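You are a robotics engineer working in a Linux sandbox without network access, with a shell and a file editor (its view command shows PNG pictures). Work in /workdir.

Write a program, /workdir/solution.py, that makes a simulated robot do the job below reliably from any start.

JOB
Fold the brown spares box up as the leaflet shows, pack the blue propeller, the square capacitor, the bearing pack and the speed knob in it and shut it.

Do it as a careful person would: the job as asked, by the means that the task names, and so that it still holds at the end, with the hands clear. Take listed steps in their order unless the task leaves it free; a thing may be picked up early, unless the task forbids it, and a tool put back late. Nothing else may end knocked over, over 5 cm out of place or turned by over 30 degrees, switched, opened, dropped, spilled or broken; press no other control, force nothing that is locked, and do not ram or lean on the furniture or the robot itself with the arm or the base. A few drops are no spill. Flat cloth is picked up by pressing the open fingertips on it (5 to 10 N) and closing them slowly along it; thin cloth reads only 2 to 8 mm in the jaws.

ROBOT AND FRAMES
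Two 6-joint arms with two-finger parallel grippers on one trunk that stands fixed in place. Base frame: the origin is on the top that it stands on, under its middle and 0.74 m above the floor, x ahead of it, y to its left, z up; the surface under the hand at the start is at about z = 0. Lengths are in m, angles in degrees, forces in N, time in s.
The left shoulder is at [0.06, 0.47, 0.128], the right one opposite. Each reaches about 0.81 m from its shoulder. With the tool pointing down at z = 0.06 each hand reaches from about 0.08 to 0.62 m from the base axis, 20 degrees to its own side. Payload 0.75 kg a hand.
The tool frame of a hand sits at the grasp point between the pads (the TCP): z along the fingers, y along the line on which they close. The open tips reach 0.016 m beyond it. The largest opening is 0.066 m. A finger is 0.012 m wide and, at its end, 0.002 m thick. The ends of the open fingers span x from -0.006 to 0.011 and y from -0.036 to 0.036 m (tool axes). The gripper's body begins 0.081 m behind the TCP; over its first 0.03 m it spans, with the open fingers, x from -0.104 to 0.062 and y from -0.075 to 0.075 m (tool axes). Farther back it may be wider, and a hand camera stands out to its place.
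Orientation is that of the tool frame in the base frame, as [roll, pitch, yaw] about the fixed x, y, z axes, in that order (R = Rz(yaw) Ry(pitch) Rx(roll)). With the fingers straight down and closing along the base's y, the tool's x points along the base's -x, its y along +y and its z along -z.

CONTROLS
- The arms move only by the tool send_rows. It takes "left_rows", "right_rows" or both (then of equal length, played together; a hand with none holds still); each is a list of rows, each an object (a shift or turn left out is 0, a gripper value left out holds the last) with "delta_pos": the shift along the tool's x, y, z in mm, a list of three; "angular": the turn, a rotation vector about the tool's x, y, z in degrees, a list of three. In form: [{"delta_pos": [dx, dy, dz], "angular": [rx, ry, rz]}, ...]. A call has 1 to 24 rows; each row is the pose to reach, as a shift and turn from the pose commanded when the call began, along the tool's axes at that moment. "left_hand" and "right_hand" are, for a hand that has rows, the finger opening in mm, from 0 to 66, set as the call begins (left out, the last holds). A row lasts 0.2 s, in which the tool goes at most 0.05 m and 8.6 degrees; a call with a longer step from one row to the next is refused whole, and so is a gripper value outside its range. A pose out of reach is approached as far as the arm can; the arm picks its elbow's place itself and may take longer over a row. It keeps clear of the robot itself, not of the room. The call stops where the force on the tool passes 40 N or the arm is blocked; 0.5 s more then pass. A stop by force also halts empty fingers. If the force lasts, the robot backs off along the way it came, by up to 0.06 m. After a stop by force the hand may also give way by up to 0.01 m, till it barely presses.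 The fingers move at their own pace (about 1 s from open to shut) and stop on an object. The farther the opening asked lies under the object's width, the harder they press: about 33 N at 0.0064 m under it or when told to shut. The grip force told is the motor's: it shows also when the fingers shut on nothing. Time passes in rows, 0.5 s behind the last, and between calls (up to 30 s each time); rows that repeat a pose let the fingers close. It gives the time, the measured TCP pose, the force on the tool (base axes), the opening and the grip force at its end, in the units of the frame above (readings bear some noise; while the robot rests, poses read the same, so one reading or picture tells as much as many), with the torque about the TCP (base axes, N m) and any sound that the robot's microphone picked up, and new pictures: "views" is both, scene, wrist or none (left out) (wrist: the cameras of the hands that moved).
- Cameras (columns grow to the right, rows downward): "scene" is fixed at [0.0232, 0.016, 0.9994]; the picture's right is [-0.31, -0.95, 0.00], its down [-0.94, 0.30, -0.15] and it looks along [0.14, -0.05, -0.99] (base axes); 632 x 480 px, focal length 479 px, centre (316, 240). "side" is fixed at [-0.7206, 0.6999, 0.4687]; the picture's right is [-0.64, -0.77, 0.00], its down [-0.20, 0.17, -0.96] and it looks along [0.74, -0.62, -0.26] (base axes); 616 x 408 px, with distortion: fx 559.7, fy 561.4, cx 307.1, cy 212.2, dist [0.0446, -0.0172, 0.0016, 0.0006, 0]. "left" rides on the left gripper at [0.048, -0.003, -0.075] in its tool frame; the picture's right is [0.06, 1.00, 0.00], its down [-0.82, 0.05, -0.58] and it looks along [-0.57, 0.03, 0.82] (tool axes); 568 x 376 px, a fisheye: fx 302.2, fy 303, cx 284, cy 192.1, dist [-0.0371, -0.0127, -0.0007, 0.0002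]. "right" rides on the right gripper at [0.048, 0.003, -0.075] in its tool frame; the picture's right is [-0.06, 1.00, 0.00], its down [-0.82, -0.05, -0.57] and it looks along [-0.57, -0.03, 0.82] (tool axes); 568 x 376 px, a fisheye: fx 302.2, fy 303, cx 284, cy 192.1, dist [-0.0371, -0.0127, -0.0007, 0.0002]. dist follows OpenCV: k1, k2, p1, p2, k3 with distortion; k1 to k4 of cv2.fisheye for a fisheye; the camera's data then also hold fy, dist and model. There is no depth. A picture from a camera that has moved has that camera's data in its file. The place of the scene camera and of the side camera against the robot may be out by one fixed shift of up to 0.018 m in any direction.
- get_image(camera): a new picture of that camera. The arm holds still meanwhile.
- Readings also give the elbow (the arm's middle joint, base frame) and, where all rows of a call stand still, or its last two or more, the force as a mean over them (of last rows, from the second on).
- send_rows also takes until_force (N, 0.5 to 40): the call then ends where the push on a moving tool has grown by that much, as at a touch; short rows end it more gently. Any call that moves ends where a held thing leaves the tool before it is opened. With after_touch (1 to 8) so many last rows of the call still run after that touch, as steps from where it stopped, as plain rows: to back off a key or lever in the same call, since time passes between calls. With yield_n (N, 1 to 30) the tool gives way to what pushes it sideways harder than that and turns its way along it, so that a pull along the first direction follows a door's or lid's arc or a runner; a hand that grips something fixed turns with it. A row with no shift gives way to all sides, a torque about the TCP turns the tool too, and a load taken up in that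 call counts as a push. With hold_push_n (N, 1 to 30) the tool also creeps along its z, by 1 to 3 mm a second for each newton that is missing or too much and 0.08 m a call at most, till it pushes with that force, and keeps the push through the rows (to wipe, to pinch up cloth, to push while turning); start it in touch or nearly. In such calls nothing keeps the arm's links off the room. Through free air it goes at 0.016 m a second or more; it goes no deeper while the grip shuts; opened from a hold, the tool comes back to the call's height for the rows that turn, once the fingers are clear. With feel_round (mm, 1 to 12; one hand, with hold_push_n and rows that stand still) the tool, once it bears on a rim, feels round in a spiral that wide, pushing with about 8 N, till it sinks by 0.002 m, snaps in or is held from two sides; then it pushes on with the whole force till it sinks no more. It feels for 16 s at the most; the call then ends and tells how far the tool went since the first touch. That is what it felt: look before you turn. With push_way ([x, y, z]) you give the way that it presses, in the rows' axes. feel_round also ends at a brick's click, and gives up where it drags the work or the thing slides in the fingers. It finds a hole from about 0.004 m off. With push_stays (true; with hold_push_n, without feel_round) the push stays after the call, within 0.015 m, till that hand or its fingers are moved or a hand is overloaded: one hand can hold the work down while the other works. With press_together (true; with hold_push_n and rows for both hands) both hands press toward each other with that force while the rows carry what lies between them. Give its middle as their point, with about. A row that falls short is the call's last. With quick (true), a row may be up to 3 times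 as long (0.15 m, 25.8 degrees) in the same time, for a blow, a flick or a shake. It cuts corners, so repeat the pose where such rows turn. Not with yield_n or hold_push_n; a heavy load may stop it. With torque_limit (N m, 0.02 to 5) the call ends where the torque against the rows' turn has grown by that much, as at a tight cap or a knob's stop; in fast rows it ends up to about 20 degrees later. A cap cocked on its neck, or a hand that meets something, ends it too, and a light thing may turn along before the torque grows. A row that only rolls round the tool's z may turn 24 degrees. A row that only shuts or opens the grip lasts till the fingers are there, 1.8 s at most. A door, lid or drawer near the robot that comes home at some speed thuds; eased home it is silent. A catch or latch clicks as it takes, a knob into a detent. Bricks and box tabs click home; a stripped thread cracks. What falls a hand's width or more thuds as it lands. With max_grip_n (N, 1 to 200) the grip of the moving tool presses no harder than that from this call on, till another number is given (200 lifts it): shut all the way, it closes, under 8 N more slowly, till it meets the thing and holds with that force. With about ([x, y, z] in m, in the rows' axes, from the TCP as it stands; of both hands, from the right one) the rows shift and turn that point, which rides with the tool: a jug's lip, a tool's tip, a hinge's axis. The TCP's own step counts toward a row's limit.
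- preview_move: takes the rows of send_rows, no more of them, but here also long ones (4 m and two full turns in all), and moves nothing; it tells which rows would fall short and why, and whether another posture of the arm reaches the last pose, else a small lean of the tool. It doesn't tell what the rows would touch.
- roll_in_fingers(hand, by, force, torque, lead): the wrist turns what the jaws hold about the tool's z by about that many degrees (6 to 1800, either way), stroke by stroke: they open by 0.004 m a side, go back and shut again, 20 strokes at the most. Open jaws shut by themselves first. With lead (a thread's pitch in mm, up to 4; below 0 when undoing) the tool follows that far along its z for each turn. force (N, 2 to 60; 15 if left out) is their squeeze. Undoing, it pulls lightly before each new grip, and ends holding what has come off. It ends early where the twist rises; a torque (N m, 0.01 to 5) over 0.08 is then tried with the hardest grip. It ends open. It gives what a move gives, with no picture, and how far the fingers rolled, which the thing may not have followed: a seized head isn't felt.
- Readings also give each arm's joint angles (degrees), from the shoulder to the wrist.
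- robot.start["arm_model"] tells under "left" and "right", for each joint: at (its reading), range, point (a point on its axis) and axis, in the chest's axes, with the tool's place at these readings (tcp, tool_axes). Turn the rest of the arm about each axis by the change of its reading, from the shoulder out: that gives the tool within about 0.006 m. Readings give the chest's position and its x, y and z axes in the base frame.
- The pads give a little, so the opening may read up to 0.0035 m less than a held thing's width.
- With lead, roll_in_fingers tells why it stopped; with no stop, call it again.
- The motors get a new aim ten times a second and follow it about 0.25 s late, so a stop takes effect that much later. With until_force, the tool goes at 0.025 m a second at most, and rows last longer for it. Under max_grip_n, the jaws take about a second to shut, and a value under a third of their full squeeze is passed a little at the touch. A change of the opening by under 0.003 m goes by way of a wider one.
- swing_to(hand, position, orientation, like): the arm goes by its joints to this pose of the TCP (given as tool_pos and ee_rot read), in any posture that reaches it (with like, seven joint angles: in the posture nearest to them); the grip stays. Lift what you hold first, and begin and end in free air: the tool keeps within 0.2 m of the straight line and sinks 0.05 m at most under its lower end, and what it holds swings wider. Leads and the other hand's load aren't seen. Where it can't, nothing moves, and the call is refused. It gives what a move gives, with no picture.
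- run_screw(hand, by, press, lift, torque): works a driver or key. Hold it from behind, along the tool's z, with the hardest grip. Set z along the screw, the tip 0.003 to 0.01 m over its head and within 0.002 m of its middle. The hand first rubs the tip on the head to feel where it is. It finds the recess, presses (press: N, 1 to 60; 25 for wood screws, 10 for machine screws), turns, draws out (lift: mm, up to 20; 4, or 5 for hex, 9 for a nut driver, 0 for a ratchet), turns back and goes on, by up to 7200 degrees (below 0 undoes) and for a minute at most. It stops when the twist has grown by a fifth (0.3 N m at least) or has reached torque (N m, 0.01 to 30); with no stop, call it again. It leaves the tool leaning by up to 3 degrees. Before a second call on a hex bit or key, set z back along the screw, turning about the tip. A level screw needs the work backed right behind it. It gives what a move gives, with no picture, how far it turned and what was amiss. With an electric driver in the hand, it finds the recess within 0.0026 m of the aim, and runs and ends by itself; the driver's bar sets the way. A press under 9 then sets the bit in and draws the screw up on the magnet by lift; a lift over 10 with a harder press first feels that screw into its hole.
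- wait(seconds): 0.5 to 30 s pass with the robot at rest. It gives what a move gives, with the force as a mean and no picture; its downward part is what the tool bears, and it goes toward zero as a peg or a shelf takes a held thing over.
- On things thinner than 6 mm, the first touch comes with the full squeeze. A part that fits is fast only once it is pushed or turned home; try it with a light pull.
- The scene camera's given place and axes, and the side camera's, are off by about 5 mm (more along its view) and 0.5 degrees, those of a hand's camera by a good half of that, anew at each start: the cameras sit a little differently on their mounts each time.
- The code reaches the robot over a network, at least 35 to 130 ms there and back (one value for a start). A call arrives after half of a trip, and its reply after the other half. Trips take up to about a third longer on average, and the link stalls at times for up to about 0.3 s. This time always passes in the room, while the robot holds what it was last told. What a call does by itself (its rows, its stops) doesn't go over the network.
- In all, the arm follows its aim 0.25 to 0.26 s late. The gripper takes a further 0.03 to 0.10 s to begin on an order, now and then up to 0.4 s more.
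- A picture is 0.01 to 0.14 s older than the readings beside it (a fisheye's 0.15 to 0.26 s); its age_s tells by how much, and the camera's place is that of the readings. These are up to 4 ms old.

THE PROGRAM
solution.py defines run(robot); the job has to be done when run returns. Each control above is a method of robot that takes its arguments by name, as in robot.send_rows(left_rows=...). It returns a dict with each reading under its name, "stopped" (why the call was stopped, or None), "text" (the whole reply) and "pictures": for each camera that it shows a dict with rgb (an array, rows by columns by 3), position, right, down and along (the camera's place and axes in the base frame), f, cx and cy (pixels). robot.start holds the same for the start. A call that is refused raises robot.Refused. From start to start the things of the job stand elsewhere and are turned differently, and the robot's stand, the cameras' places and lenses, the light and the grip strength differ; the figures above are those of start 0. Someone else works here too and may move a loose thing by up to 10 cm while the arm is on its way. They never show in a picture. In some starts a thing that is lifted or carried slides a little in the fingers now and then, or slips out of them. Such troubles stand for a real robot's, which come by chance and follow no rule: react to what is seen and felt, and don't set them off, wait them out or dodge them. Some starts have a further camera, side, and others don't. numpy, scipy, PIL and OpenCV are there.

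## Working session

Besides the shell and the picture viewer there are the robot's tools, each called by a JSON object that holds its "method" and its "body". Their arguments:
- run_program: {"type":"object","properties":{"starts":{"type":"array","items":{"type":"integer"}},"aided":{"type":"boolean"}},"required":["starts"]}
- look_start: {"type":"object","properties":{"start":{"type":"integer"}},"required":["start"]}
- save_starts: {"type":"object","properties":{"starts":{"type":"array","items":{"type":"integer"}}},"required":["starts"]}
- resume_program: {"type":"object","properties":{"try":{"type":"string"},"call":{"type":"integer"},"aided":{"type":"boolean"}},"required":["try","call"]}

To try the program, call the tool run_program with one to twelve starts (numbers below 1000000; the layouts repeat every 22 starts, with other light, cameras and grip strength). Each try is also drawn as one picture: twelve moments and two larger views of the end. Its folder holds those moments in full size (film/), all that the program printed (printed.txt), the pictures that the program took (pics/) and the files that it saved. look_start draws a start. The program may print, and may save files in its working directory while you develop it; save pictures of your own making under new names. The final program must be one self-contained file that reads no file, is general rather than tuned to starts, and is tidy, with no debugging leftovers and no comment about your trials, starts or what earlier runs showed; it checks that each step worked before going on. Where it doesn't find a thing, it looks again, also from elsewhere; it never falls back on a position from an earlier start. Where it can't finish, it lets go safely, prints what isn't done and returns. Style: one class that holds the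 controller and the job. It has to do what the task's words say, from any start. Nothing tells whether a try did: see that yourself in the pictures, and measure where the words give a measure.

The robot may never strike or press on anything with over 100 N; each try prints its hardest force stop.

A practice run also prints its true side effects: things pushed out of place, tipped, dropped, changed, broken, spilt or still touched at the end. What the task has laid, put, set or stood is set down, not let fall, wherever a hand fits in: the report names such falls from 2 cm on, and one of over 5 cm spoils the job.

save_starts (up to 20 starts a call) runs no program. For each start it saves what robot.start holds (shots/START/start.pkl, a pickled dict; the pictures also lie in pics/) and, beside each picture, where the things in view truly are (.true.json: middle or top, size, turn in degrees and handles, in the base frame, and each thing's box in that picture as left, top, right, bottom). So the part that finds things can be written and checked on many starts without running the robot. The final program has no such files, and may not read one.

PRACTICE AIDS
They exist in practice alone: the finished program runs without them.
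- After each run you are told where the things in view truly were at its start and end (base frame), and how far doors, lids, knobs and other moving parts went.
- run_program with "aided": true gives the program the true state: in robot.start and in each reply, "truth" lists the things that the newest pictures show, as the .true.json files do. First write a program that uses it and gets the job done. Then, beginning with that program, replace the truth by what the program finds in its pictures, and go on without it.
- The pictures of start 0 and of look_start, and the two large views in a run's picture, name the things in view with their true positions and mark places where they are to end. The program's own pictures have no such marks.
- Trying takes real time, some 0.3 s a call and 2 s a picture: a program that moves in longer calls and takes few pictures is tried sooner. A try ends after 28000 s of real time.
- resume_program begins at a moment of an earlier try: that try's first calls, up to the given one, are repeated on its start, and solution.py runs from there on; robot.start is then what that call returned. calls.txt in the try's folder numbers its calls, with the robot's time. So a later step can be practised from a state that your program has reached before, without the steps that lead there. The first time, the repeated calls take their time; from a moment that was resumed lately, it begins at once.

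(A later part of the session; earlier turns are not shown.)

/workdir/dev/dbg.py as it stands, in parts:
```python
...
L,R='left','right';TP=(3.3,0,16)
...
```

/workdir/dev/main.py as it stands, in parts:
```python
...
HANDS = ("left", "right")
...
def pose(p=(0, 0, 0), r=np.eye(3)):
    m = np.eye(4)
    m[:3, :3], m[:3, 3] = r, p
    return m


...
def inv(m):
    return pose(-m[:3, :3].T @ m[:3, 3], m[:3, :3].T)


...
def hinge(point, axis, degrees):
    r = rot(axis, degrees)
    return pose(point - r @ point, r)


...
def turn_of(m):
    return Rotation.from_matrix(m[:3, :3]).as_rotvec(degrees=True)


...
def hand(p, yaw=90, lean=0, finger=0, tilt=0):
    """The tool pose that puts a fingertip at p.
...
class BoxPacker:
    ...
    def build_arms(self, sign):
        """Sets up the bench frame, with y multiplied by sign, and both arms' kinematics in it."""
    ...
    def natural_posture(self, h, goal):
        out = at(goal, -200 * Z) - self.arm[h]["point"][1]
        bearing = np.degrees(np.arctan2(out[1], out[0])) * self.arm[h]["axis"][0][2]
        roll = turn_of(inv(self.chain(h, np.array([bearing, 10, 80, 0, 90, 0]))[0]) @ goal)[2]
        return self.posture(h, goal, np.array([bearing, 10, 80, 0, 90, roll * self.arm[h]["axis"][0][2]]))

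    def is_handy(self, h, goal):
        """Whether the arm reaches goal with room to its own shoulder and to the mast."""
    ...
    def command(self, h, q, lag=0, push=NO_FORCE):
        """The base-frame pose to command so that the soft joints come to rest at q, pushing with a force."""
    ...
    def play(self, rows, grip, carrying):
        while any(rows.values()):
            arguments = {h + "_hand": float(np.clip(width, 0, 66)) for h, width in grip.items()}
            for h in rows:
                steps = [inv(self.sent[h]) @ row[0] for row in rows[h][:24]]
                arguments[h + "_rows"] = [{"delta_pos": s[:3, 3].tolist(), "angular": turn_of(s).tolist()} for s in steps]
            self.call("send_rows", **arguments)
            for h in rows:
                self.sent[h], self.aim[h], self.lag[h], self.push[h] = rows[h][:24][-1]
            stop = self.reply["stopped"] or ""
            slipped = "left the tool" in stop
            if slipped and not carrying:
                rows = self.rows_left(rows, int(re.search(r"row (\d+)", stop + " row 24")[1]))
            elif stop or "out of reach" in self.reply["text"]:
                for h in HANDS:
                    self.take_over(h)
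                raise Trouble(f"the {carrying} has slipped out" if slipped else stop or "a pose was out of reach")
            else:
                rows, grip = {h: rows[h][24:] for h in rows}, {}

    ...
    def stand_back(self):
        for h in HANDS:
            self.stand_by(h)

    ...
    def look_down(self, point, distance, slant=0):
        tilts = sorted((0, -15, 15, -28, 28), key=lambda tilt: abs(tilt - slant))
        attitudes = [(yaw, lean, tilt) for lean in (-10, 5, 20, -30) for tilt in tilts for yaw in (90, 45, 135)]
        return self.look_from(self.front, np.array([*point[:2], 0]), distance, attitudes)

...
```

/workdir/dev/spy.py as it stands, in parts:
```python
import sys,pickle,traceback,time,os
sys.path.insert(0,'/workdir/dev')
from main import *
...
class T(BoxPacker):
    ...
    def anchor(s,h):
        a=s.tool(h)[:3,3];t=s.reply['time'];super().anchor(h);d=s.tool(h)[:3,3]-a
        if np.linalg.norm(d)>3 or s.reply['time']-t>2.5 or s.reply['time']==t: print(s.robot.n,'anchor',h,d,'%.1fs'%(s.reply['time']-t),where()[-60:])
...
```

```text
truly, at the end (base frame, m): brown spares box middle [0.186, 0.031, 0.002], turned 179.0 degrees; blue propeller middle [0.149, 0.027, 0.013], turned -122.0 degrees; brown spares box inside top [0.186, 0.03, 0.003], turned 179.0 degrees; square capacitor middle [0.244, 0.053, 0.012], turned -2.0 degrees; bearing pack middle [0.236, 0.004, 0.012], turned 178.0 degrees; marker pen middle [0.53, 0.4, 0.009], turned -78.0 degrees; brown spares box wall top middle [0.188, 0.107, 0.05], turned to 90.3 degrees (shut 90.0, open 0.0); brown spares box left front ear middle [0.245, 0.106, 0.026], turned to 89.6 degrees (shut 90.0, open 0.0); brown spares box front wall middle [0.188, 0.111, 0.026], turned to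 89.4 degrees (shut 90.0, open 0.0); brown spares box inner wall middle [0.187, 0.104, 0.026], turned to 88.8 degrees (shut 90.0, open 0.0); brown spares box lid flap middle [0.187, 0.099, 0.023], turned to 85.1 degrees (shut 90.0, open 0.0); leaflet middle [0.528, -0.148, 0.133], turned -90.0 degrees; desk calendar middle [0.61, 0.26, 0.065], turned -98.0 degrees; brown spares box left back ear middle [0.244, -0.044, 0.026], turned to 92.7 degrees (shut 90.0, open 0.0); brown spares box back wall middle [0.184, -0.048, 0.026], turned to 87.9 degrees (shut 90.0, open 0.0)
truly, parts that move: brown spares box left side turns from 90 (shut) to 0 (open) degrees: 0 at the start, 0 to 139.7 on the way, 89.8 at the end; brown spares box left front ear turns from 90 (shut) to 0 (open) degrees: -0 at the start, -10.7 to 159.3 on the way, 89.6 at the end; brown spares box left back ear turns from 90 (shut) to 0 (open) degrees: 0 at the start, -10.7 to 156.2 on the way, 92.7 at the end; brown spares box front wall turns from 90 (shut) to 0 (open) degrees: -0 at the start, -0.1 to 90.5 on the way, 89.4 at the end; brown spares box back wall turns from 90 (shut) to 0 (open) degrees: -0 at the start, -0.7 to 90.7 on the way, 87.9 at the end; brown spares box wall top turns from 90 (shut) to 0 (open) degrees: -0 at the start, -0.4 to 98.4 on the way, 90.3 at the end; brown spares box inner wall turns from 90 (shut) to 0 (open) degrees: 0 at the start, 0 to 110.4 on the way, 88.8 at the end; brown spares box left lid wing turns from 90 (shut) to 0 (open) degrees: 0 at the start, -1.6 to 152.5 on the way, 90.4 at the end
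Trying again, because the ear has slipped out.
Trying again, because the ear has slipped out.

start 160: the program ran to its end; ended at 133 s after 82 calls; force stops 0; side effects: none; picture: runs/098_start160/film.png
truly, at the start (base frame, m): brown spares box middle [0.12, -0.143, 0.002], turned 178.0 degrees; blue propeller middle [0.268, 0.164, 0.01], turned 17.0 degrees; brown spares box inside top [0.12, -0.144, 0.003], turned 178.0 degrees; square capacitor middle [0.14, 0.197, 0.009], turned 102.0 degrees; bearing pack middle [0.087, 0.248, 0.009], turned 87.0 degrees; speed knob middle [0.025, 0.279, 0.009], turned -96.0 degrees; brown spares box left lid wing middle [0.212, -0.351, 0.002], turned to 0.0 degrees (shut 90.0, open 0.0); marker pen middle [0.48, 0.4, 0.009], turned -78.0 degrees; leaflet middle [0.428, -0.161, 0.133], turned -104.0 degrees; desk calendar middle [0.56, 0.26, 0.065], turned -98.0 degrees; brown spares box left back ear middle [0.226, -0.25, 0.002], turned to 0.0 degrees (shut 90.0, open 0.0); brown spares box lid flap middle [0.108, -0.437, 0.002], turned to 0.0 degrees (shut 90.0, open 0.0); brown spares box lid middle [0.112, -0.344, 0.002], turned to 0.0 degrees (shut 90.0, open 0.0); brown spares box back wall middle [0.116, -0.246, 0.002], turned to -0.0 degrees (shut 90.0, open 0.0); brown spares box left side middle [0.231, -0.147, 0.002], turned to 0.0 degrees (shut 90.0, open 0.0)
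truly, at the end (base frame, m): brown spares box middle [0.12, -0.143, 0.002], turned 178.0 degrees; blue propeller middle [0.268, 0.164, 0.01], turned 17.0 degrees; brown spares box inside top [0.12, -0.144, 0.003], turned 178.0 degrees; square capacitor middle [0.14, 0.197, 0.009], turned 102.0 degrees; bearing pack middle [0.087, 0.248, 0.009], turned 87.0 degrees; speed knob middle [0.025, 0.279, 0.009], turned -96.0 degrees; brown spares box left lid wing middle [0.212, -0.351, 0.002], turned to 0.0 degrees (shut 90.0, open 0.0); brown spares box lid flap middle [0.108, -0.437, 0.002], turned to 0.0 degrees (shut 90.0, open 0.0); brown spares box lid middle [0.112, -0.344, 0.002], turned to 0.0 degrees (shut 90.0, open 0.0); brown spares box left back ear middle [0.226, -0.25, 0.002], turned to 0.0 degrees (shut 90.0, open 0.0); brown spares box back wall middle [0.116, -0.246, 0.002], turned to -0.0 degrees (shut 90.0, open 0.0); leaflet middle [0.428, -0.161, 0.133], turned -104.0 degrees; brown spares box right lid wing middle [0.011, -0.342, 0.002], turned to 0.0 degrees (shut 90.0, open 0.0); brown spares box left side middle [0.231, -0.147, 0.002], turned to 0.0 degrees (shut 90.0, open 0.0); marker pen middle [0.48, 0.4, 0.009], turned -78.0 degrees; brown spares box right back ear middle [0.006, -0.241, 0.002], turned to 0.0 degrees (shut 90.0, open 0.0)
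truly, parts that move: brown spares box left lid wing turns from 90 (shut) to 0 (open) degrees: 0 at the start, 0 to 0 on the way, 0 at the end; brown spares box left back ear turns from 90 (shut) to 0 (open) degrees: 0 at the start, 0 to 0 on the way, 0 at the end; brown spares box lid flap turns from 90 (shut) to 0 (open) degrees: 0 at the start, 0 to 0 on the way, 0 at the end; brown spares box lid turns from 90 (shut) to 0 (open) degrees: 0 at the start, 0 to 0 on the way, 0 at the end; brown spares box back wall turns from 90 (shut) to 0 (open) degrees: -0 at the start, -0 to -0 on the way, -0 at the end; brown spares box left side turns from 90 (shut) to 0 (open) degrees: 0 at the start, 0 to 0 on the way, 0 at the end; brown spares box right lid wing turns from 90 (shut) to 0 (open) degrees: 0 at the start, 0 to 0 on the way, 0 at the end; brown spares box inner wall turns from 90 (shut) to 0 (open) degrees: 0 at the start, 0 to 0 on the way, 0 at the end
Stopped, because the square capacitor is not in sight. Not done: make room for it; slide it between the arms; fold the sides up; fold the front ears in; fold the front wall up; roll the inner wall in; fold the back ears in; fold the back wall up; fold the wings in; fold the flap in; pack the spares; shut the lid; take the hands away.

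start 161: the program ran to its end; ended at 1563 s after 969 calls; force stops 1, the hardest at 48 N; side effects: none; picture: runs/098_start161/film.png
truly, at the start (base frame, m): brown spares box middle [0.056, -0.184, 0.002], turned -174.0 degrees; blue propeller middle [0.238, 0.221, 0.01], turned -103.0 degrees; brown spares box inside top [0.056, -0.185, 0.003], turned -174.0 degrees; square capacitor middle [0.035, 0.174, 0.009], turned -134.0 degrees; bearing pack middle [0.184, 0.355, 0.009], turned -24.0 degrees; speed knob middle [0.127, 0.255, 0.009], turned 18.0 degrees; brown spares box left lid wing middle [0.176, -0.377, 0.002], turned to 0.0 degrees (shut 90.0, open 0.0); brown spares box left back ear middle [0.176, -0.275, 0.002], turned to 0.0 degrees (shut 90.0, open 0.0); leaflet middle [0.442, -0.115, 0.133], turned -97.0 degrees; brown spares box lid middle [0.076, -0.384, 0.002], turned to 0.0 degrees (shut 90.0, open 0.0); marker pen middle [0.48, 0.35, 0.009], turned -78.0 degrees; brown spares box left side middle [0.166, -0.173, 0.002], turned to 0.0 degrees (shut 90.0, open 0.0); brown spares box back wall middle [0.066, -0.286, 0.002], turned to -0.0 degrees (shut 90.0, open 0.0); desk calendar middle [0.56, 0.21, 0.065], turned -98.0 degrees
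truly, at the end (base frame, m): brown spares box middle [0.187, 0.03, 0.002], turned 179.0 degrees; blue propeller middle [0.158, 0.027, 0.013], turned -2.0 degrees; brown spares box inside top [0.187, 0.028, 0.003], turned 179.0 degrees; square capacitor middle [0.24, 0.052, 0.012], turned 0.0 degrees; bearing pack middle [0.128, 0.36, 0.009], turned -21.0 degrees; speed knob middle [0.165, 0.298, 0.009], turned 17.0 degrees; brown spares box wall top middle [0.188, 0.106, 0.05], turned to 85.3 degrees (shut 90.0, open 0.0); brown spares box front wall middle [0.189, 0.109, 0.026], turned to 89.4 degrees (shut 90.0, open 0.0); brown spares box inner wall middle [0.188, 0.102, 0.026], turned to 93.8 degrees (shut 90.0, open 0.0); brown spares box right front ear middle [0.131, 0.107, 0.026], turned to 89.6 degrees (shut 90.0, open 0.0); brown spares box left front ear middle [0.246, 0.105, 0.026], turned to 89.6 degrees (shut 90.0, open 0.0); marker pen middle [0.48, 0.35, 0.009], turned -78.0 degrees; brown spares box right side middle [0.1, 0.032, 0.026], turned to 89.5 degrees (shut 90.0, open 0.0); brown spares box left side middle [0.274, 0.028, 0.026], turned to 89.2 degrees (shut 90.0, open 0.0); brown spares box lid flap middle [0.181, -0.209, 0.124], turned to 74.9 degrees (shut 90.0, open 0.0); brown spares box right back ear middle [0.125, -0.042, 0.026], turned to 94.3 degrees (shut 90.0, open 0.0)
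truly, parts that move: brown spares box left lid wing turns from 90 (shut) to 0 (open) degrees: 0 at the start, -0.8 to 153.8 on the way, 91.2 at the end; brown spares box left back ear turns from 90 (shut) to 0 (open) degrees: 0 at the start, -8.9 to 157.9 on the way, 93.5 at the end; brown spares box lid turns from 90 (shut) to 0 (open) degrees: 0 at the start, -0.4 to 22.1 on the way, 8.2 at the end; brown spares box left side turns from 90 (shut) to 0 (open) degrees: 0 at the start, 0 to 138.8 on the way, 89.2 at the end; brown spares box back wall turns from 90 (shut) to 0 (open) degrees: -0 at the start, -0.6 to 82.7 on the way, 25.8 at the end; brown spares box right lid wing turns from 90 (shut) to 0 (open) degrees: 0 at the start, 0 to 153.1 on the way, 90.9 at the end; brown spares box right back ear turns from 90 (shut) to 0 (open) degrees: 0 at the start, -11.4 to 159.4 on the way, 94.3 at the end; brown spares box inner wall turns from 90 (shut) to 0 (open) degrees: 0 at the start, 0 to 110.5 on the way, 93.8 at the end
Trying again, because the ear has slipped out.
Trying again, because the ear has slipped out.
Trying again, because stopped in row 5 (left hand): the force on the tool passed its limit at 48 N (the readings are from after the stop); the commanded pose is now the measured one.
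Trying again, because a pose was out of reach.
Trying again, because a pose was out of reach.
Trying again, because a pose was out of reach.
Trying again, because a pose was out of reach.
Trying again, because a pose was out of reach.
Trying again, because a pose was out of reach.
Trying again, because a pose was out of reach.
Stopped, because the bearing pack is not in the box. Not done: pack the spares; shut the lid; take the hands away.

start 162: the program ran to its end; ended at 1608 s after 1008 calls; force stops 1, the hardest at 40 N; side effects: none; picture: runs/098_start162/film.png
truly, at the start (base frame, m): brown spares box middle [0.18, -0.118, 0.002], turned -169.0 degrees; blue propeller middle [0.303, 0.148, 0.01], turned 37.0 degrees; brown spares box inside top [0.18, -0.12, 0.003], turned -169.0 degrees; square capacitor middle [0.093, 0.178, 0.009], turned -97.0 degrees; bearing pack middle [0.056, 0.101, 0.009], turned 147.0 degrees; speed knob middle [0.261, 0.256, 0.009], turned 126.0 degrees; leaflet middle [0.468, -0.167, 0.133], turned -90.0 degrees; brown spares box left side middle [0.288, -0.096, 0.002], turned to 0.0 degrees (shut 90.0, open 0.0); brown spares box left front ear middle [0.268, 0.006, 0.002], turned to -0.0 degrees (shut 90.0, open 0.0); brown spares box left back ear middle [0.308, -0.197, 0.002], turned to 0.0 degrees (shut 90.0, open 0.0); brown spares box front wall middle [0.159, -0.017, 0.002], turned to -0.0 degrees (shut 90.0, open 0.0); brown spares box wall top middle [0.154, 0.01, 0.002], turned to -0.0 degrees (shut 90.0, open 0.0); brown spares box inner wall middle [0.149, 0.036, 0.002], turned to 0.0 degrees (shut 90.0, open 0.0); brown spares box back wall middle [0.2, -0.219, 0.002], turned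 to -0.0 degrees (shut 90.0, open 0.0); brown spares box left lid wing middle [0.318, -0.299, 0.002], turned to 0.0 degrees (shut 90.0, open 0.0); desk calendar middle [0.56, 0.21, 0.065], turned -98.0 degrees
truly, at the end (base frame, m): brown spares box middle [0.182, 0.023, 0.002], turned 178.0 degrees; blue propeller middle [0.153, 0.025, 0.013], turned 112.0 degrees; brown spares box inside top [0.182, 0.022, 0.003], turned 178.0 degrees; square capacitor middle [0.237, 0.044, 0.012], turned -2.0 degrees; bearing pack middle [0.233, -0.003, 0.012], turned 179.0 degrees; speed knob middle [0.186, 0.068, 0.012], turned 133.0 degrees; marker pen middle [0.48, 0.35, 0.009], turned -78.0 degrees; leaflet middle [0.468, -0.167, 0.133], turned -90.0 degrees; brown spares box wall top middle [0.185, 0.099, 0.049], turned to 91.2 degrees (shut 90.0, open 0.0); brown spares box left front ear middle [0.242, 0.097, 0.026], turned to 89.6 degrees (shut 90.0, open 0.0); brown spares box front wall middle [0.185, 0.103, 0.026], turned to 89.4 degrees (shut 90.0, open 0.0); brown spares box inner wall middle [0.184, 0.095, 0.026], turned to 88.0 degrees (shut 90.0, open 0.0); brown spares box lid flap middle [0.184, 0.091, 0.023], turned to 85.0 degrees (shut 90.0, open 0.0); desk calendar middle [0.56, 0.21, 0.065], turned -98.0 degrees; brown spares box left back ear middle [0.24, -0.054, 0.026], turned to 90.7 degrees (shut 90.0, open 0.0); brown spares box back wall middle [0.18, -0.057, 0.026], turned to 87.8 degrees (shut 90.0, open 0.0)
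truly, parts that move: brown spares box left side turns from 90 (shut) to 0 (open) degrees: 0 at the start, 0 to 138.9 on the way, 89.7 at the end; brown spares box left front ear turns from 90 (shut) to 0 (open) degrees: -0 at the start, -9.1 to 158.8 on the way, 89.6 at the end; brown spares box left back ear turns from 90 (shut) to 0 (open) degrees: 0 at the start, -9.1 to 156 on the way, 90.7 at the end; brown spares box front wall turns from 90 (shut) to 0 (open) degrees: -0 at the start, -0.1 to 90.7 on the way, 89.4 at the end; brown spares box wall top turns from 90 (shut) to 0 (open) degrees: -0 at the start, -0.3 to 98.9 on the way, 91.2 at the end; brown spares box inner wall turns from 90 (shut) to 0 (open) degrees: 0 at the start, 0 to 110.1 on the way, 88 at the end; brown spares box back wall turns from 90 (shut) to 0 (open) degrees: -0 at the start, -0.3 to 90.7 on the way, 87.8 at the end; brown spares box left lid wing turns from 90 (shut) to 0 (open) degrees: 0 at the start, -2.2 to 151.1 on the way, 89.5 at the end
Trying again, because stopped in row 4 (right hand): the force on the tool passed its limit at 40 N (the readings are from after the stop); the commanded pose is now the measured one.
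Trying again, because the ear has slipped out.
Trying again, because the ear has slipped out.

start 163: the program ran to its end; ended at 1627 s after 977 calls; force stops 0; side effects: none; picture: runs/098_start163/film.png
truly, at the start (base frame, m): brown spares box middle [0.142, -0.135, 0.002], turned 179.0 degrees; blue propeller middle [0.116, 0.246, 0.01], turned 3.0 degrees; brown spares box inside top [0.142, -0.137, 0.003], turned 179.0 degrees; square capacitor middle [0.107, 0.122, 0.009], turned -106.0 degrees; bearing pack middle [0.224, 0.154, 0.009], turned 52.0 degrees; speed knob middle [0.244, 0.09, 0.009], turned 10.0 degrees; leaflet middle [0.503, -0.143, 0.133], turned -77.0 degrees; brown spares box left side middle [0.253, -0.137, 0.002], turned to 0.0 degrees (shut 90.0, open 0.0); brown spares box left front ear middle [0.255, -0.032, 0.002], turned to -0.0 degrees (shut 90.0, open 0.0); brown spares box left back ear middle [0.251, -0.24, 0.002], turned to 0.0 degrees (shut 90.0, open 0.0); brown spares box front wall middle [0.144, -0.032, 0.002], turned to -0.0 degrees (shut 90.0, open 0.0); brown spares box wall top middle [0.145, -0.005, 0.002], turned to -0.0 degrees (shut 90.0, open 0.0); brown spares box inner wall middle [0.145, 0.022, 0.002], turned to 0.0 degrees (shut 90.0, open 0.0); brown spares box back wall middle [0.14, -0.238, 0.002], turned to -0.0 degrees (shut 90.0, open 0.0); brown spares box left lid wing middle [0.239, -0.341, 0.002], turned to 0.0 degrees (shut 90.0, open 0.0); desk calendar middle [0.61, 0.26, 0.065], turned -98.0 degrees
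truly, at the end (base frame, m): brown spares box middle [0.183, 0.028, 0.002], turned 177.0 degrees; blue propeller middle [0.151, 0.03, 0.013], turned 112.0 degrees; brown spares box inside top [0.183, 0.026, 0.003], turned 177.0 degrees; square capacitor middle [0.238, 0.048, 0.012], turned 87.0 degrees; bearing pack middle [0.233, 0.0, 0.012], turned 180.0 degrees; speed knob middle [0.187, 0.073, 0.012], turned 8.0 degrees; marker pen middle [0.53, 0.4, 0.009], turned -78.0 degrees; brown spares box wall top middle [0.187, 0.104, 0.05], turned to 90.7 degrees (shut 90.0, open 0.0); brown spares box left front ear middle [0.244, 0.101, 0.026], turned to 89.6 degrees (shut 90.0, open 0.0); brown spares box front wall middle [0.187, 0.107, 0.026], turned to 89.4 degrees (shut 90.0, open 0.0); leaflet middle [0.503, -0.143, 0.133], turned -77.0 degrees; brown spares box inner wall middle [0.187, 0.1, 0.026], turned to 88.5 degrees (shut 90.0, open 0.0); brown spares box lid flap middle [0.186, 0.096, 0.024], turned to 85.3 degrees (shut 90.0, open 0.0); brown spares box right front ear middle [0.129, 0.107, 0.026], turned to 89.6 degrees (shut 90.0, open 0.0); desk calendar middle [0.61, 0.26, 0.065], turned -98.0 degrees; brown spares box left back ear middle [0.239, -0.049, 0.026], turned to 92.8 degrees (shut 90.0, open 0.0)
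truly, parts that move: brown spares box left side turns from 90 (shut) to 0 (open) degrees: 0 at the start, 0 to 139.1 on the way, 89.8 at the end; brown spares box left front ear turns from 90 (shut) to 0 (open) degrees: -0 at the start, -9.5 to 158.9 on the way, 89.6 at the end; brown spares box left back ear turns from 90 (shut) to 0 (open) degrees: 0 at the start, -9.5 to 156.6 on the way, 92.8 at the end; brown spares box front wall turns from 90 (shut) to 0 (open) degrees: -0 at the start, -0.1 to 90.7 on the way, 89.4 at the end; brown spares box wall top turns from 90 (shut) to 0 (open) degrees: -0 at the start, -0.2 to 98.9 on the way, 90.7 at the end; brown spares box inner wall turns from 90 (shut) to 0 (open) degrees: 0 at the start, 0 to 108.8 on the way, 88.5 at the end; brown spares box back wall turns from 90 (shut) to 0 (open) degrees: -0 at the start, -0.6 to 90.7 on the way, 87.9 at the end; brown spares box left lid wing turns from 90 (shut) to 0 (open) degrees: 0 at the start, -0.3 to 152.6 on the way, 90.5 at the end
Trying again, because the ear is not between the fingers.
Trying again, because the square capacitor is not between the fingers.

start 164: the program ran to its end; ended at 1482 s after 906 calls; force stops 0; side effects: none; picture: runs/098_start164/film.png
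truly, at the start (base frame, m): brown spares box middle [0.054, -0.152, 0.002], turned 172.0 degrees; blue propeller middle [0.315, 0.139, 0.01], turned 71.0 degrees; brown spares box inside top [0.053, -0.153, 0.003], turned 172.0 degrees; square capacitor middle [0.034, 0.203, 0.009], turned -103.0 degrees; bearing pack middle [0.193, 0.32, 0.009], turned 143.0 degrees; speed knob middle [0.099, 0.129, 0.009], turned 131.0 degrees; leaflet middle [0.506, -0.251, 0.133], turned -73.0 degrees; brown spares box left lid wing middle [0.126, -0.368, 0.002], turned to 0.0 degrees (shut 90.0, open 0.0); brown spares box left back ear middle [0.149, -0.268, 0.002], turned to 0.0 degrees (shut 90.0, open 0.0); marker pen middle [0.53, 0.35, 0.009], turned -78.0 degrees; desk calendar middle [0.61, 0.21, 0.065], turned -98.0 degrees; brown spares box left side middle [0.163, -0.166, 0.002], turned to 0.0 degrees (shut 90.0, open 0.0); brown spares box lid middle [0.027, -0.351, 0.002], turned to -0.0 degrees (shut 90.0, open 0.0)
truly, at the end (base frame, m): brown spares box middle [0.181, 0.03, 0.002], turned 178.0 degrees; blue propeller middle [0.149, 0.029, 0.013], turned 113.0 degrees; brown spares box inside top [0.181, 0.029, 0.003], turned 178.0 degrees; square capacitor middle [0.234, 0.05, 0.012], turned 1.0 degrees; bearing pack middle [0.232, 0.001, 0.012], turned 176.0 degrees; speed knob middle [0.185, 0.075, 0.012], turned 130.0 degrees; leaflet middle [0.506, -0.251, 0.133], turned -73.0 degrees; marker pen middle [0.53, 0.35, 0.009], turned -78.0 degrees; brown spares box wall top middle [0.184, 0.106, 0.05], turned to 91.1 degrees (shut 90.0, open 0.0); brown spares box left front ear middle [0.241, 0.104, 0.026], turned to 89.6 degrees (shut 90.0, open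 0.0); brown spares box front wall middle [0.184, 0.11, 0.026], turned to 89.4 degrees (shut 90.0, open 0.0); brown spares box inner wall middle [0.184, 0.102, 0.026], turned to 88.0 degrees (shut 90.0, open 0.0); brown spares box lid flap middle [0.184, 0.098, 0.024], turned to 85.2 degrees (shut 90.0, open 0.0); brown spares box right front ear middle [0.127, 0.108, 0.026], turned to 89.6 degrees (shut 90.0, open 0.0); brown spares box left back ear middle [0.239, -0.047, 0.026], turned to 90.2 degrees (shut 90.0, open 0.0); brown spares box back wall middle [0.179, -0.05, 0.026], turned to 87.6 degrees (shut 90.0, open 0.0)
truly, parts that move: brown spares box left lid wing turns from 90 (shut) to 0 (open) degrees: 0 at the start, -1 to 154.1 on the way, 91.4 at the end; brown spares box left back ear turns from 90 (shut) to 0 (open) degrees: 0 at the start, -9.8 to 155.6 on the way, 90.2 at the end; brown spares box left side turns from 90 (shut) to 0 (open) degrees: 0 at the start, 0 to 139.3 on the way, 89.6 at the end; brown spares box lid turns from 90 (shut) to 0 (open) degrees: -0 at the start, -1.2 to 94.5 on the way, 94.5 at the end; brown spares box back wall turns from 90 (shut) to 0 (open) degrees: -0 at the start, -0.4 to 90.6 on the way, 87.6 at the end; brown spares box right lid wing turns from 90 (shut) to 0 (open) degrees: 0 at the start, 0 to 153 on the way, 90.8 at the end; brown spares box left front ear turns from 90 (shut) to 0 (open) degrees: -0 at the start, -9.8 to 158.8 on the way, 89.6 at the end; brown spares box inner wall turns from 90 (shut) to 0 (open) degrees: 0 at the start, 0 to 109.1 on the way, 88 at the end
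Trying again, because the ear has slipped out.

start 165: the program ran to its end; ended at 1460 s after 918 calls; force stops 0; side effects: none; picture: runs/098_start165/film.png
truly, at the start (base frame, m): brown spares box middle [0.189, 0.066, 0.002], turned -38.0 degrees; blue propeller middle [0.007, -0.21, 0.01], turned 46.0 degrees; brown spares box inside top [0.19, 0.068, 0.003], turned -38.0 degrees; square capacitor middle [0.274, -0.307, 0.009], turned 167.0 degrees; bearing pack middle [0.151, -0.254, 0.009], turned -52.0 degrees; speed knob middle [0.28, -0.168, 0.009], turned 155.0 degrees; brown spares box lid flap middle [0.369, 0.3, 0.002], turned to 0.0 degrees (shut 90.0, open 0.0); brown spares box left lid wing middle [0.235, 0.289, 0.002], turned to 0.0 degrees (shut 90.0, open 0.0); brown spares box lid middle [0.312, 0.226, 0.002], turned to 0.0 degrees (shut 90.0, open 0.0); brown spares box right lid wing middle [0.394, 0.167, 0.002], turned to 0.0 degrees (shut 90.0, open 0.0); brown spares box left back ear middle [0.165, 0.215, 0.002], turned to 0.0 degrees (shut 90.0, open 0.0); brown spares box back wall middle [0.252, 0.148, 0.002], turned to -0.0 degrees (shut 90.0, open 0.0)
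truly, at the end (base frame, m): brown spares box middle [0.186, -0.028, 0.002], turned 2.0 degrees; blue propeller middle [0.155, -0.03, 0.013], turned -5.0 degrees; brown spares box inside top [0.186, -0.026, 0.003], turned 2.0 degrees; square capacitor middle [0.239, -0.048, 0.012], turned 2.0 degrees; bearing pack middle [0.232, 0.0, 0.012], turned -176.0 degrees; speed knob middle [0.187, -0.071, 0.012], turned 159.0 degrees; brown spares box wall top middle [0.188, -0.104, 0.049], turned to 91.7 degrees (shut 90.0, open 0.0); brown spares box right front ear middle [0.246, -0.102, 0.026], turned to 89.6 degrees (shut 90.0, open 0.0); brown spares box front wall middle [0.188, -0.107, 0.026], turned to 89.4 degrees (shut 90.0, open 0.0); brown spares box inner wall middle [0.188, -0.1, 0.026], turned to 87.4 degrees (shut 90.0, open 0.0); brown spares box lid flap middle [0.188, -0.096, 0.023], turned to 85.1 degrees (shut 90.0, open 0.0); brown spares box left front ear middle [0.131, -0.105, 0.026], turned to 89.6 degrees (shut 90.0, open 0.0); brown spares box right back ear middle [0.244, 0.048, 0.026], turned to 92.4 degrees (shut 90.0, open 0.0); brown spares box back wall middle [0.184, 0.052, 0.026], turned to 87.9 degrees (shut 90.0, open 0.0)
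truly, parts that move: brown spares box lid flap turns from 90 (shut) to 0 (open) degrees: 0 at the start, -16.8 to 128.8 on the way, 85.1 at the end; brown spares box left lid wing turns from 90 (shut) to 0 (open) degrees: 0 at the start, 0 to 153.3 on the way, 90.9 at the end; brown spares box lid turns from 90 (shut) to 0 (open) degrees: 0 at the start, -1.4 to 94.6 on the way, 94.6 at the end; brown spares box right lid wing turns from 90 (shut) to 0 (open) degrees: 0 at the start, -1.2 to 153.6 on the way, 91 at the end; brown spares box left back ear turns from 90 (shut) to 0 (open) degrees: 0 at the start, -9.2 to 157.6 on the way, 92.4 at the end; brown spares box back wall turns from 90 (shut) to 0 (open) degrees: -0 at the start, -0.3 to 90.7 on the way, 87.9 at the end; brown spares box left side turns from 90 (shut) to 0 (open) degrees: 0 at the start, 0 to 139 on the way, 89.8 at the end; brown spares box right back ear turns from 90 (shut) to 0 (open) degrees: 0 at the start, -9.6 to 157.4 on the way, 92.4 at the end
Trying again, because the speed knob has moved.
```

```bash
cd /workdir; tools/fin 098
```

```text
(no output)
```

View /workdir/view/a.png

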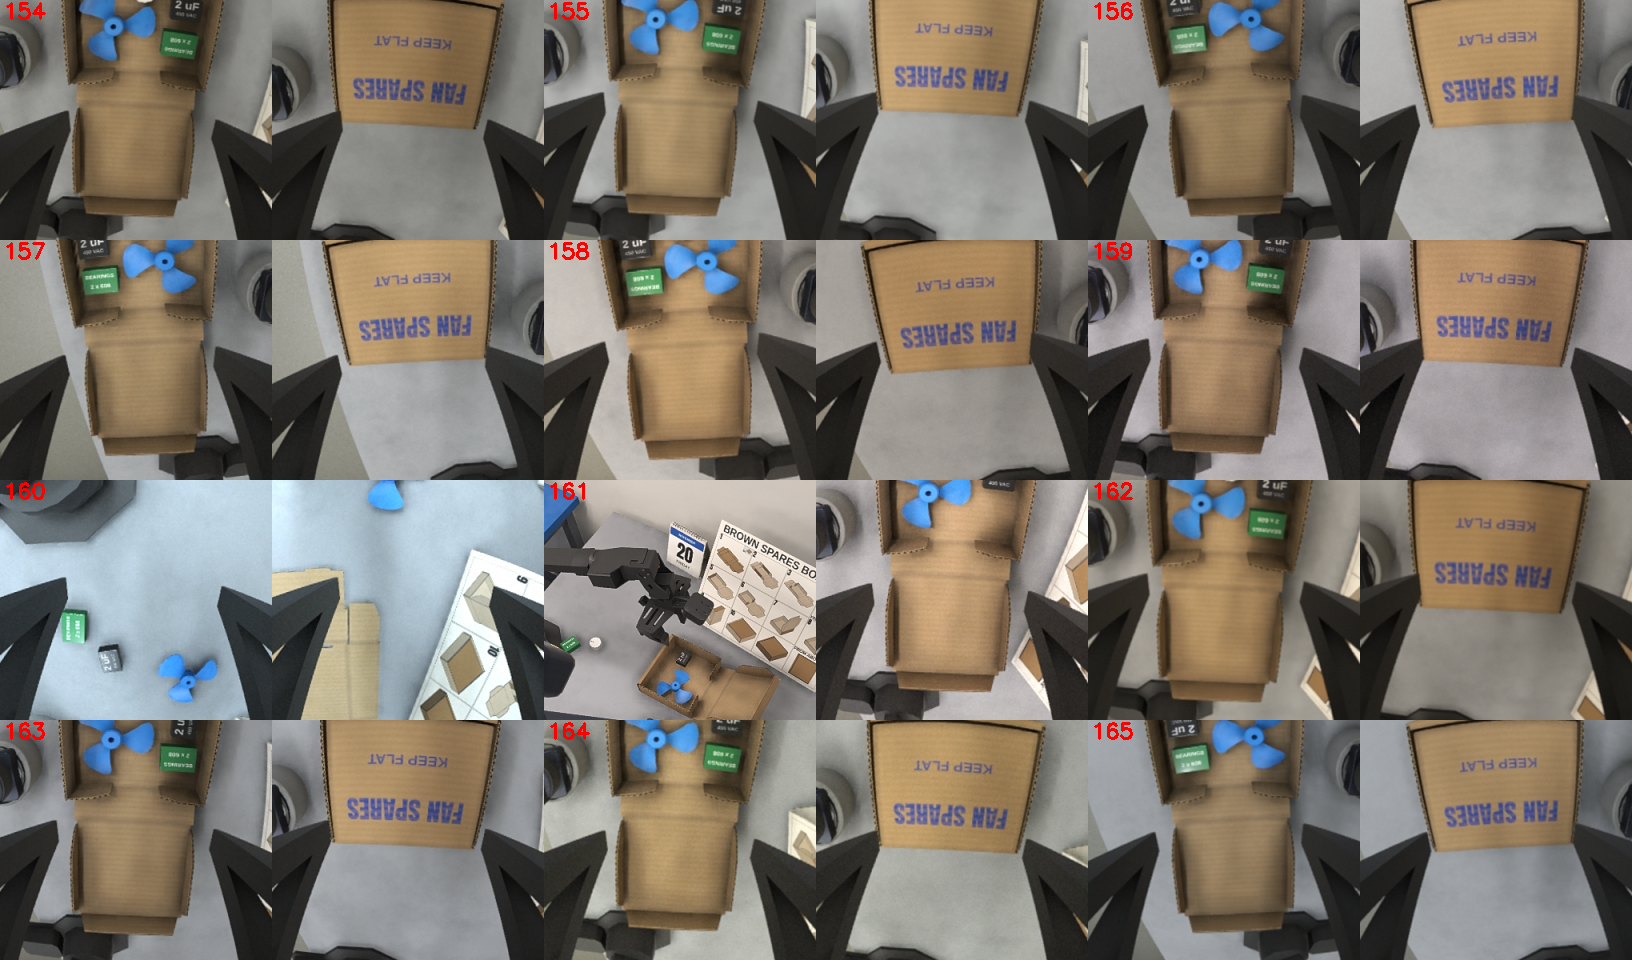

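```bash
cd /workdir; awk '{d=$2-p; p=$2; if($1>=845) printf "%s:%.1f%s ", $1, d, substr($4,1,2)}' runs/098_start161/calls.txt; echo; ls runs/098_start161/pics | grep png | sort -n | tail -9; tools/v -r 098_start161 -n 3 -s 0.8 $(ls runs/098_start161/pics | grep png | sort -n | tail -4 | sed 's/.png//') film/1[012]; ls runs/098_start161/film
```

```text
845:3.9se 846:0.8sw 847:0.1ge 848:2.4se 849:1.5se 850:1.4se 851:0.8sw 852:1.5se 853:1.4se 854:0.8sw 855:1.2se 856:3.7se 857:0.8sw 858:1.2se 859:0.1ge 860:0.2ge 861:4.5se 862:0.8sw 863:0.1ge 864:1.8se 865:0.9sw 866:0.1ge 867:3.4se 868:1.5se 869:1.4se 870:0.8sw 871:1.4se 872:1.5se 873:0.8sw 874:1.2se 875:3.1se 876:0.8sw 877:1.3se 878:0.1ge 879:0.1ge 880:4.5se 881:0.8sw 882:0.1ge 883:1.8se 884:0.9sw 885:0.1ge 886:3.3se 887:1.4se 888:1.4se 889:0.8sw 890:1.5se 891:1.4se 892:0.8sw 893:1.2se 894:3.1se 895:0.8sw 896:1.2se 897:0.1ge 898:0.2ge 899:4.4se 900:0.9sw 901:0.1ge 902:1.7se 903:0.8sw 904:0.2ge 905:3.1se 906:1.5se 907:1.4se 908:0.8sw 909:1.4se 910:0.9sw 911:1.2se 912:3.0se 913:0.9sw 914:1.2se 915:0.1ge 916:0.1ge 917:4.4se 918:0.9sw 919:0.1ge 920:1.7se 921:0.8sw 922:0.1ge 923:3.2se 924:1.4se 925:1.4se 926:0.9sw 927:1.4se 928:0.8sw 929:1.3se 930:3.1se 931:0.8sw 932:1.2se 933:0.1ge 934:0.1ge 935:4.5se 936:0.8sw 937:0.1ge 938:1.9se 939:0.8sw 940:0.1ge 941:3.3se 942:1.4se 943:1.4se 944:0.8sw 945:1.5se 946:0.8sw 947:1.2se 948:3.1se 949:0.8sw 950:1.2se 951:0.1ge 952:0.2ge 953:4.5se 954:0.8sw 955:0.1ge 956:1.8se 957:0.8sw 958:0.1ge 959:3.3se 960:1.4se 961:1.5se 962:0.8sw 963:1.4se 964:0.9sw 965:1.4se 966:1.4se 967:0.8sw 968:1.5se 969:0.8sw 
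966_left.png
977_left.png
978_scene.png
981_left.png
984_left.png
995_left.png
996_scene.png
999_left.png
1002_left.png
/workdir/runs/098_start161 6 (768, 1536, 3)
00_0s.png
01_95s.png
02_329s.png
03_513s.png
04_717s.png
05_916s.png
06_1061s.png
07_1136s.png
08_1269s.png
09_1396s.png
10_1516s.png
11_1563s.png
```

View /workdir/view/a.png

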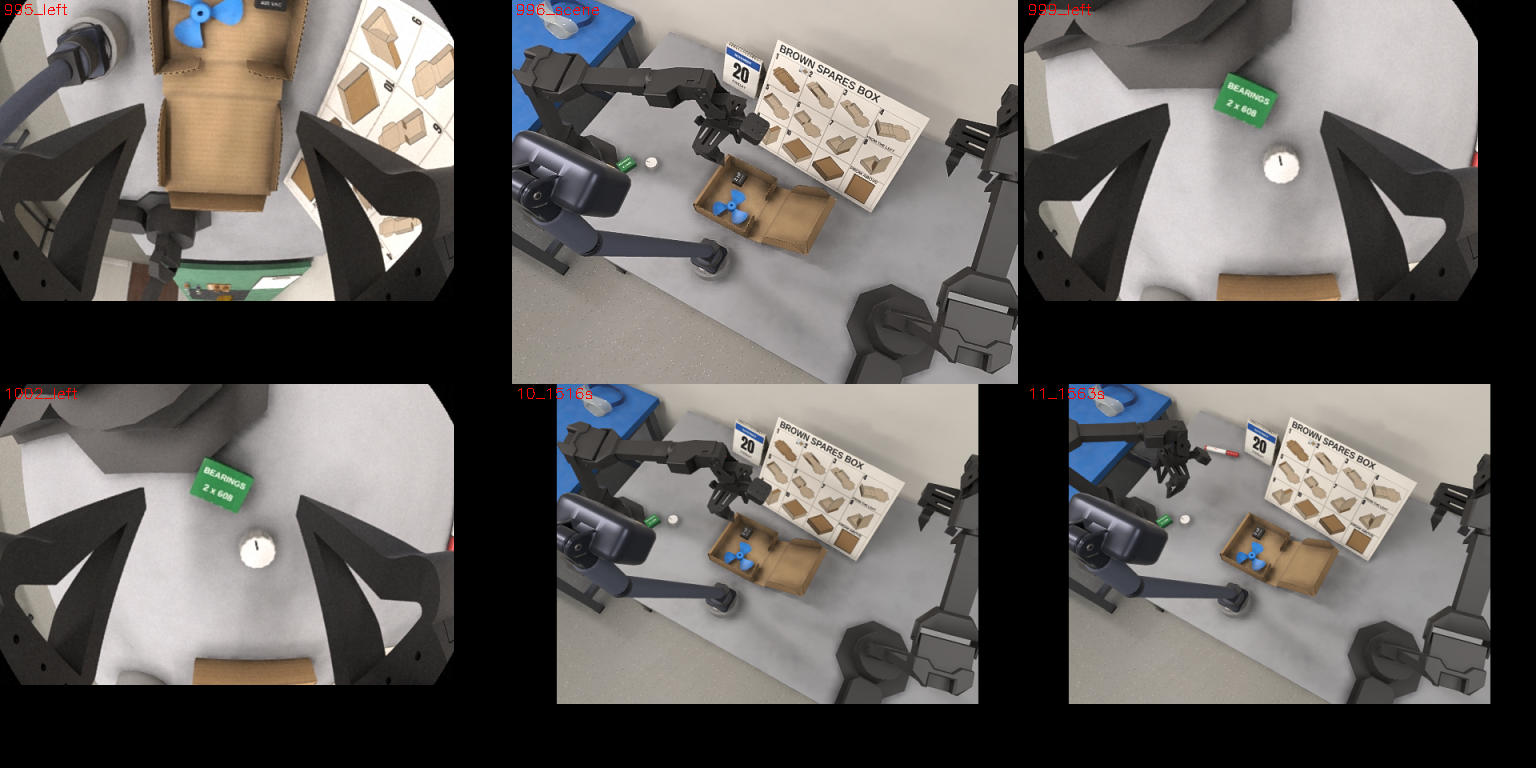

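```bash
cd /workdir && awk '{d=$2-p; p=$2; if($1>=805&&$1<850) printf "%s:%.1f%s ", $1, d, substr($4,1,2)}' runs/098_start161/calls.txt; echo; ls runs/098_start161/pics | grep png | sort -n | awk -F_ '$1>=845&&$1<895' | tr '\n' ' '; tools/v -r 098_start161 -n 3 -s 0.8 $(ls runs/098_start161/pics | grep left.png | sort -n | awk -F_ '$1>=858&&$1<895' | sed 's/.png//')
```

```text
805:0.8sw 806:1.0se 807:0.9sw 808:1.4se 809:1.6se 810:1.4se 811:1.3se 812:4.3se 813:0.8sw 814:0.1ge 815:1.6se 816:1.5se 817:0.8sw 818:1.2se 819:0.2ge 820:0.1ge 821:4.1se 822:0.8sw 823:0.1ge 824:1.8se 825:0.8sw 826:0.1ge 827:2.4se 828:0.8sw 829:0.1ge 830:1.3se 831:2.0se 832:1.4se 833:1.4se 834:1.3se 835:0.8sw 836:1.6se 837:1.4se 838:0.8sw 839:1.3se 840:3.0se 841:0.8sw 842:1.3se 843:0.1ge 844:0.1ge 845:3.9se 846:0.8sw 847:0.1ge 848:2.4se 849:1.5se 
858_left.png 863_left.png 864_scene.png 867_left.png 870_left.png 873_left.png 887_left.png 888_scene.png 891_left.png /workdir/runs/098_start161 7 (903, 1362, 3)
```

View /workdir/view/a.png

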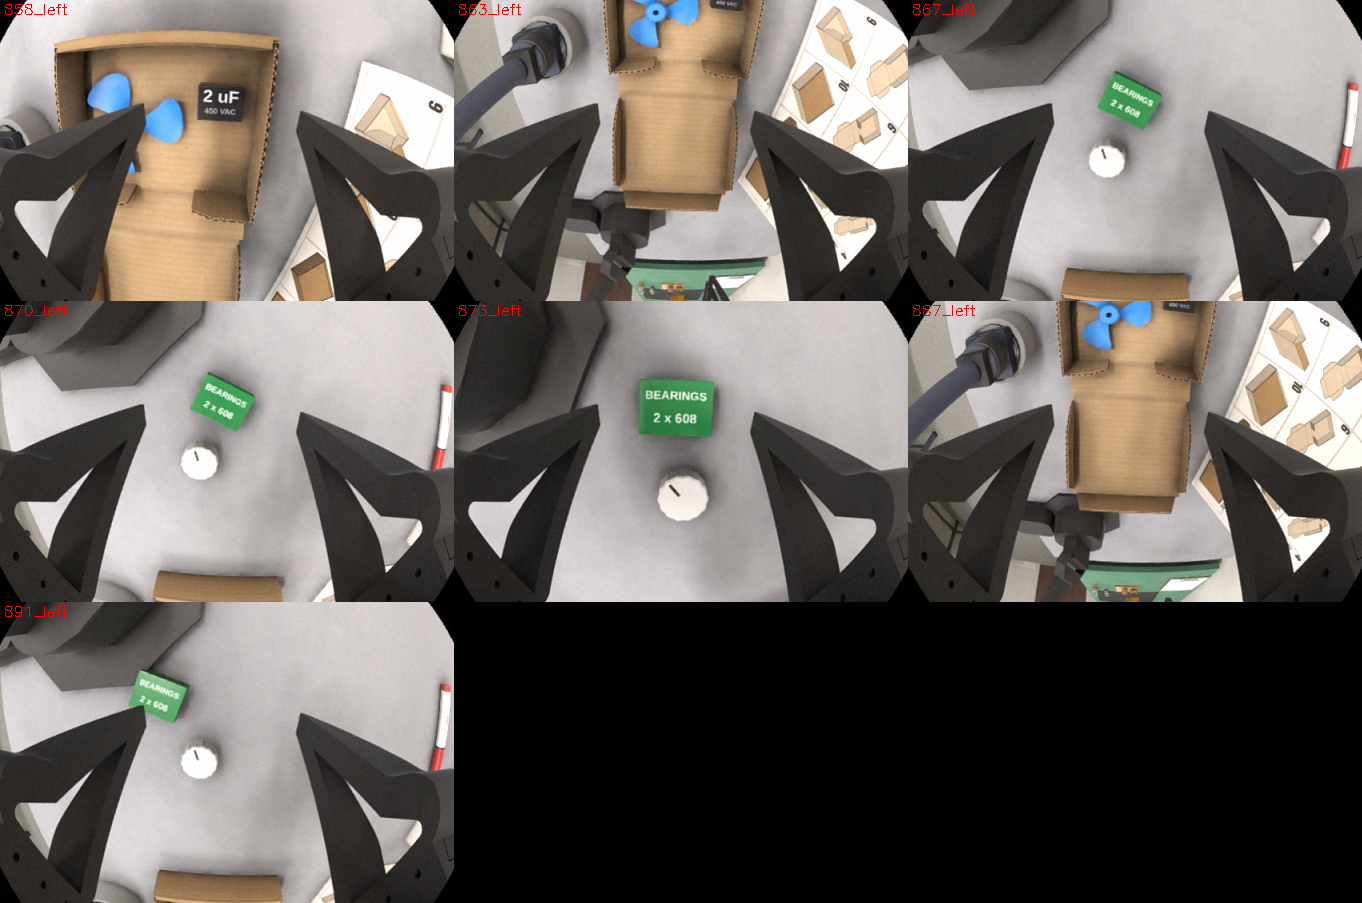

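```bash
cd /workdir && cat > solution.py <<'E'
import sys;sys.path.insert(0,'/workdir/dev')
from spy import *
def run(robot):
    sys.stdout=open('out.txt','w',buffering=1)
    s=BoxPacker(robot);s.build_arms(-1)
    for h in HANDS: s.anchor(h)
    s.stand_back();h=s.front;B=s.arm[h]['point'][0];print(B,s.arm[h]['point'][1],s.arm[h]['range'].T);R=[];seen=set()
    for r,a in ((129,58),(125,90),(125,20),(150,60),(175,45),(150,110)):
        p=B*[1,1,0]+r*np.array([np.cos(np.radians(a)),np.sin(np.radians(a)),0])+8*Z
        s.look_down(p,220);print('r',r,'a',a,p)
        for lean in (0,20,35,-20,-35,-50):
            line=''
            for yaw in range(-180,180,20):
                m=hand(p,yaw);m=hinge(p,m[:3,1],lean)@m
                P=[pose(55*Z)@m,m];Q=[s.natural_posture(h,x) for x in P]
                if any(q is None for q in Q): line+=' .';continue
                st=[inv(s.sent[h])@s.command(h,q) for q in [*np.linspace(s.aim[h],Q[0],5)[1:],Q[1]]]
                o=robot.preview_move(**{h+'_rows':[{"delta_pos":x[:3,3].tolist(),"angular":turn_of(x).tolist()} for x in st]});t=o['text']
                key=re.sub(r'[-\d.]+','',t)[-70:]
                if key not in seen and len(seen)<7: seen.add(key);print('   ',list(o),t[:420])
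                R.append((p,lean,yaw,m,Q,t));bad='short' in t
                line+=' '+('Xx' if bad else 'Oo')[not s.is_handy(h,m)]
            print('%4d'%lean,line)
    pickle.dump(R,open('prev.pkl','wb'))
E
```

```text
(no output)
```

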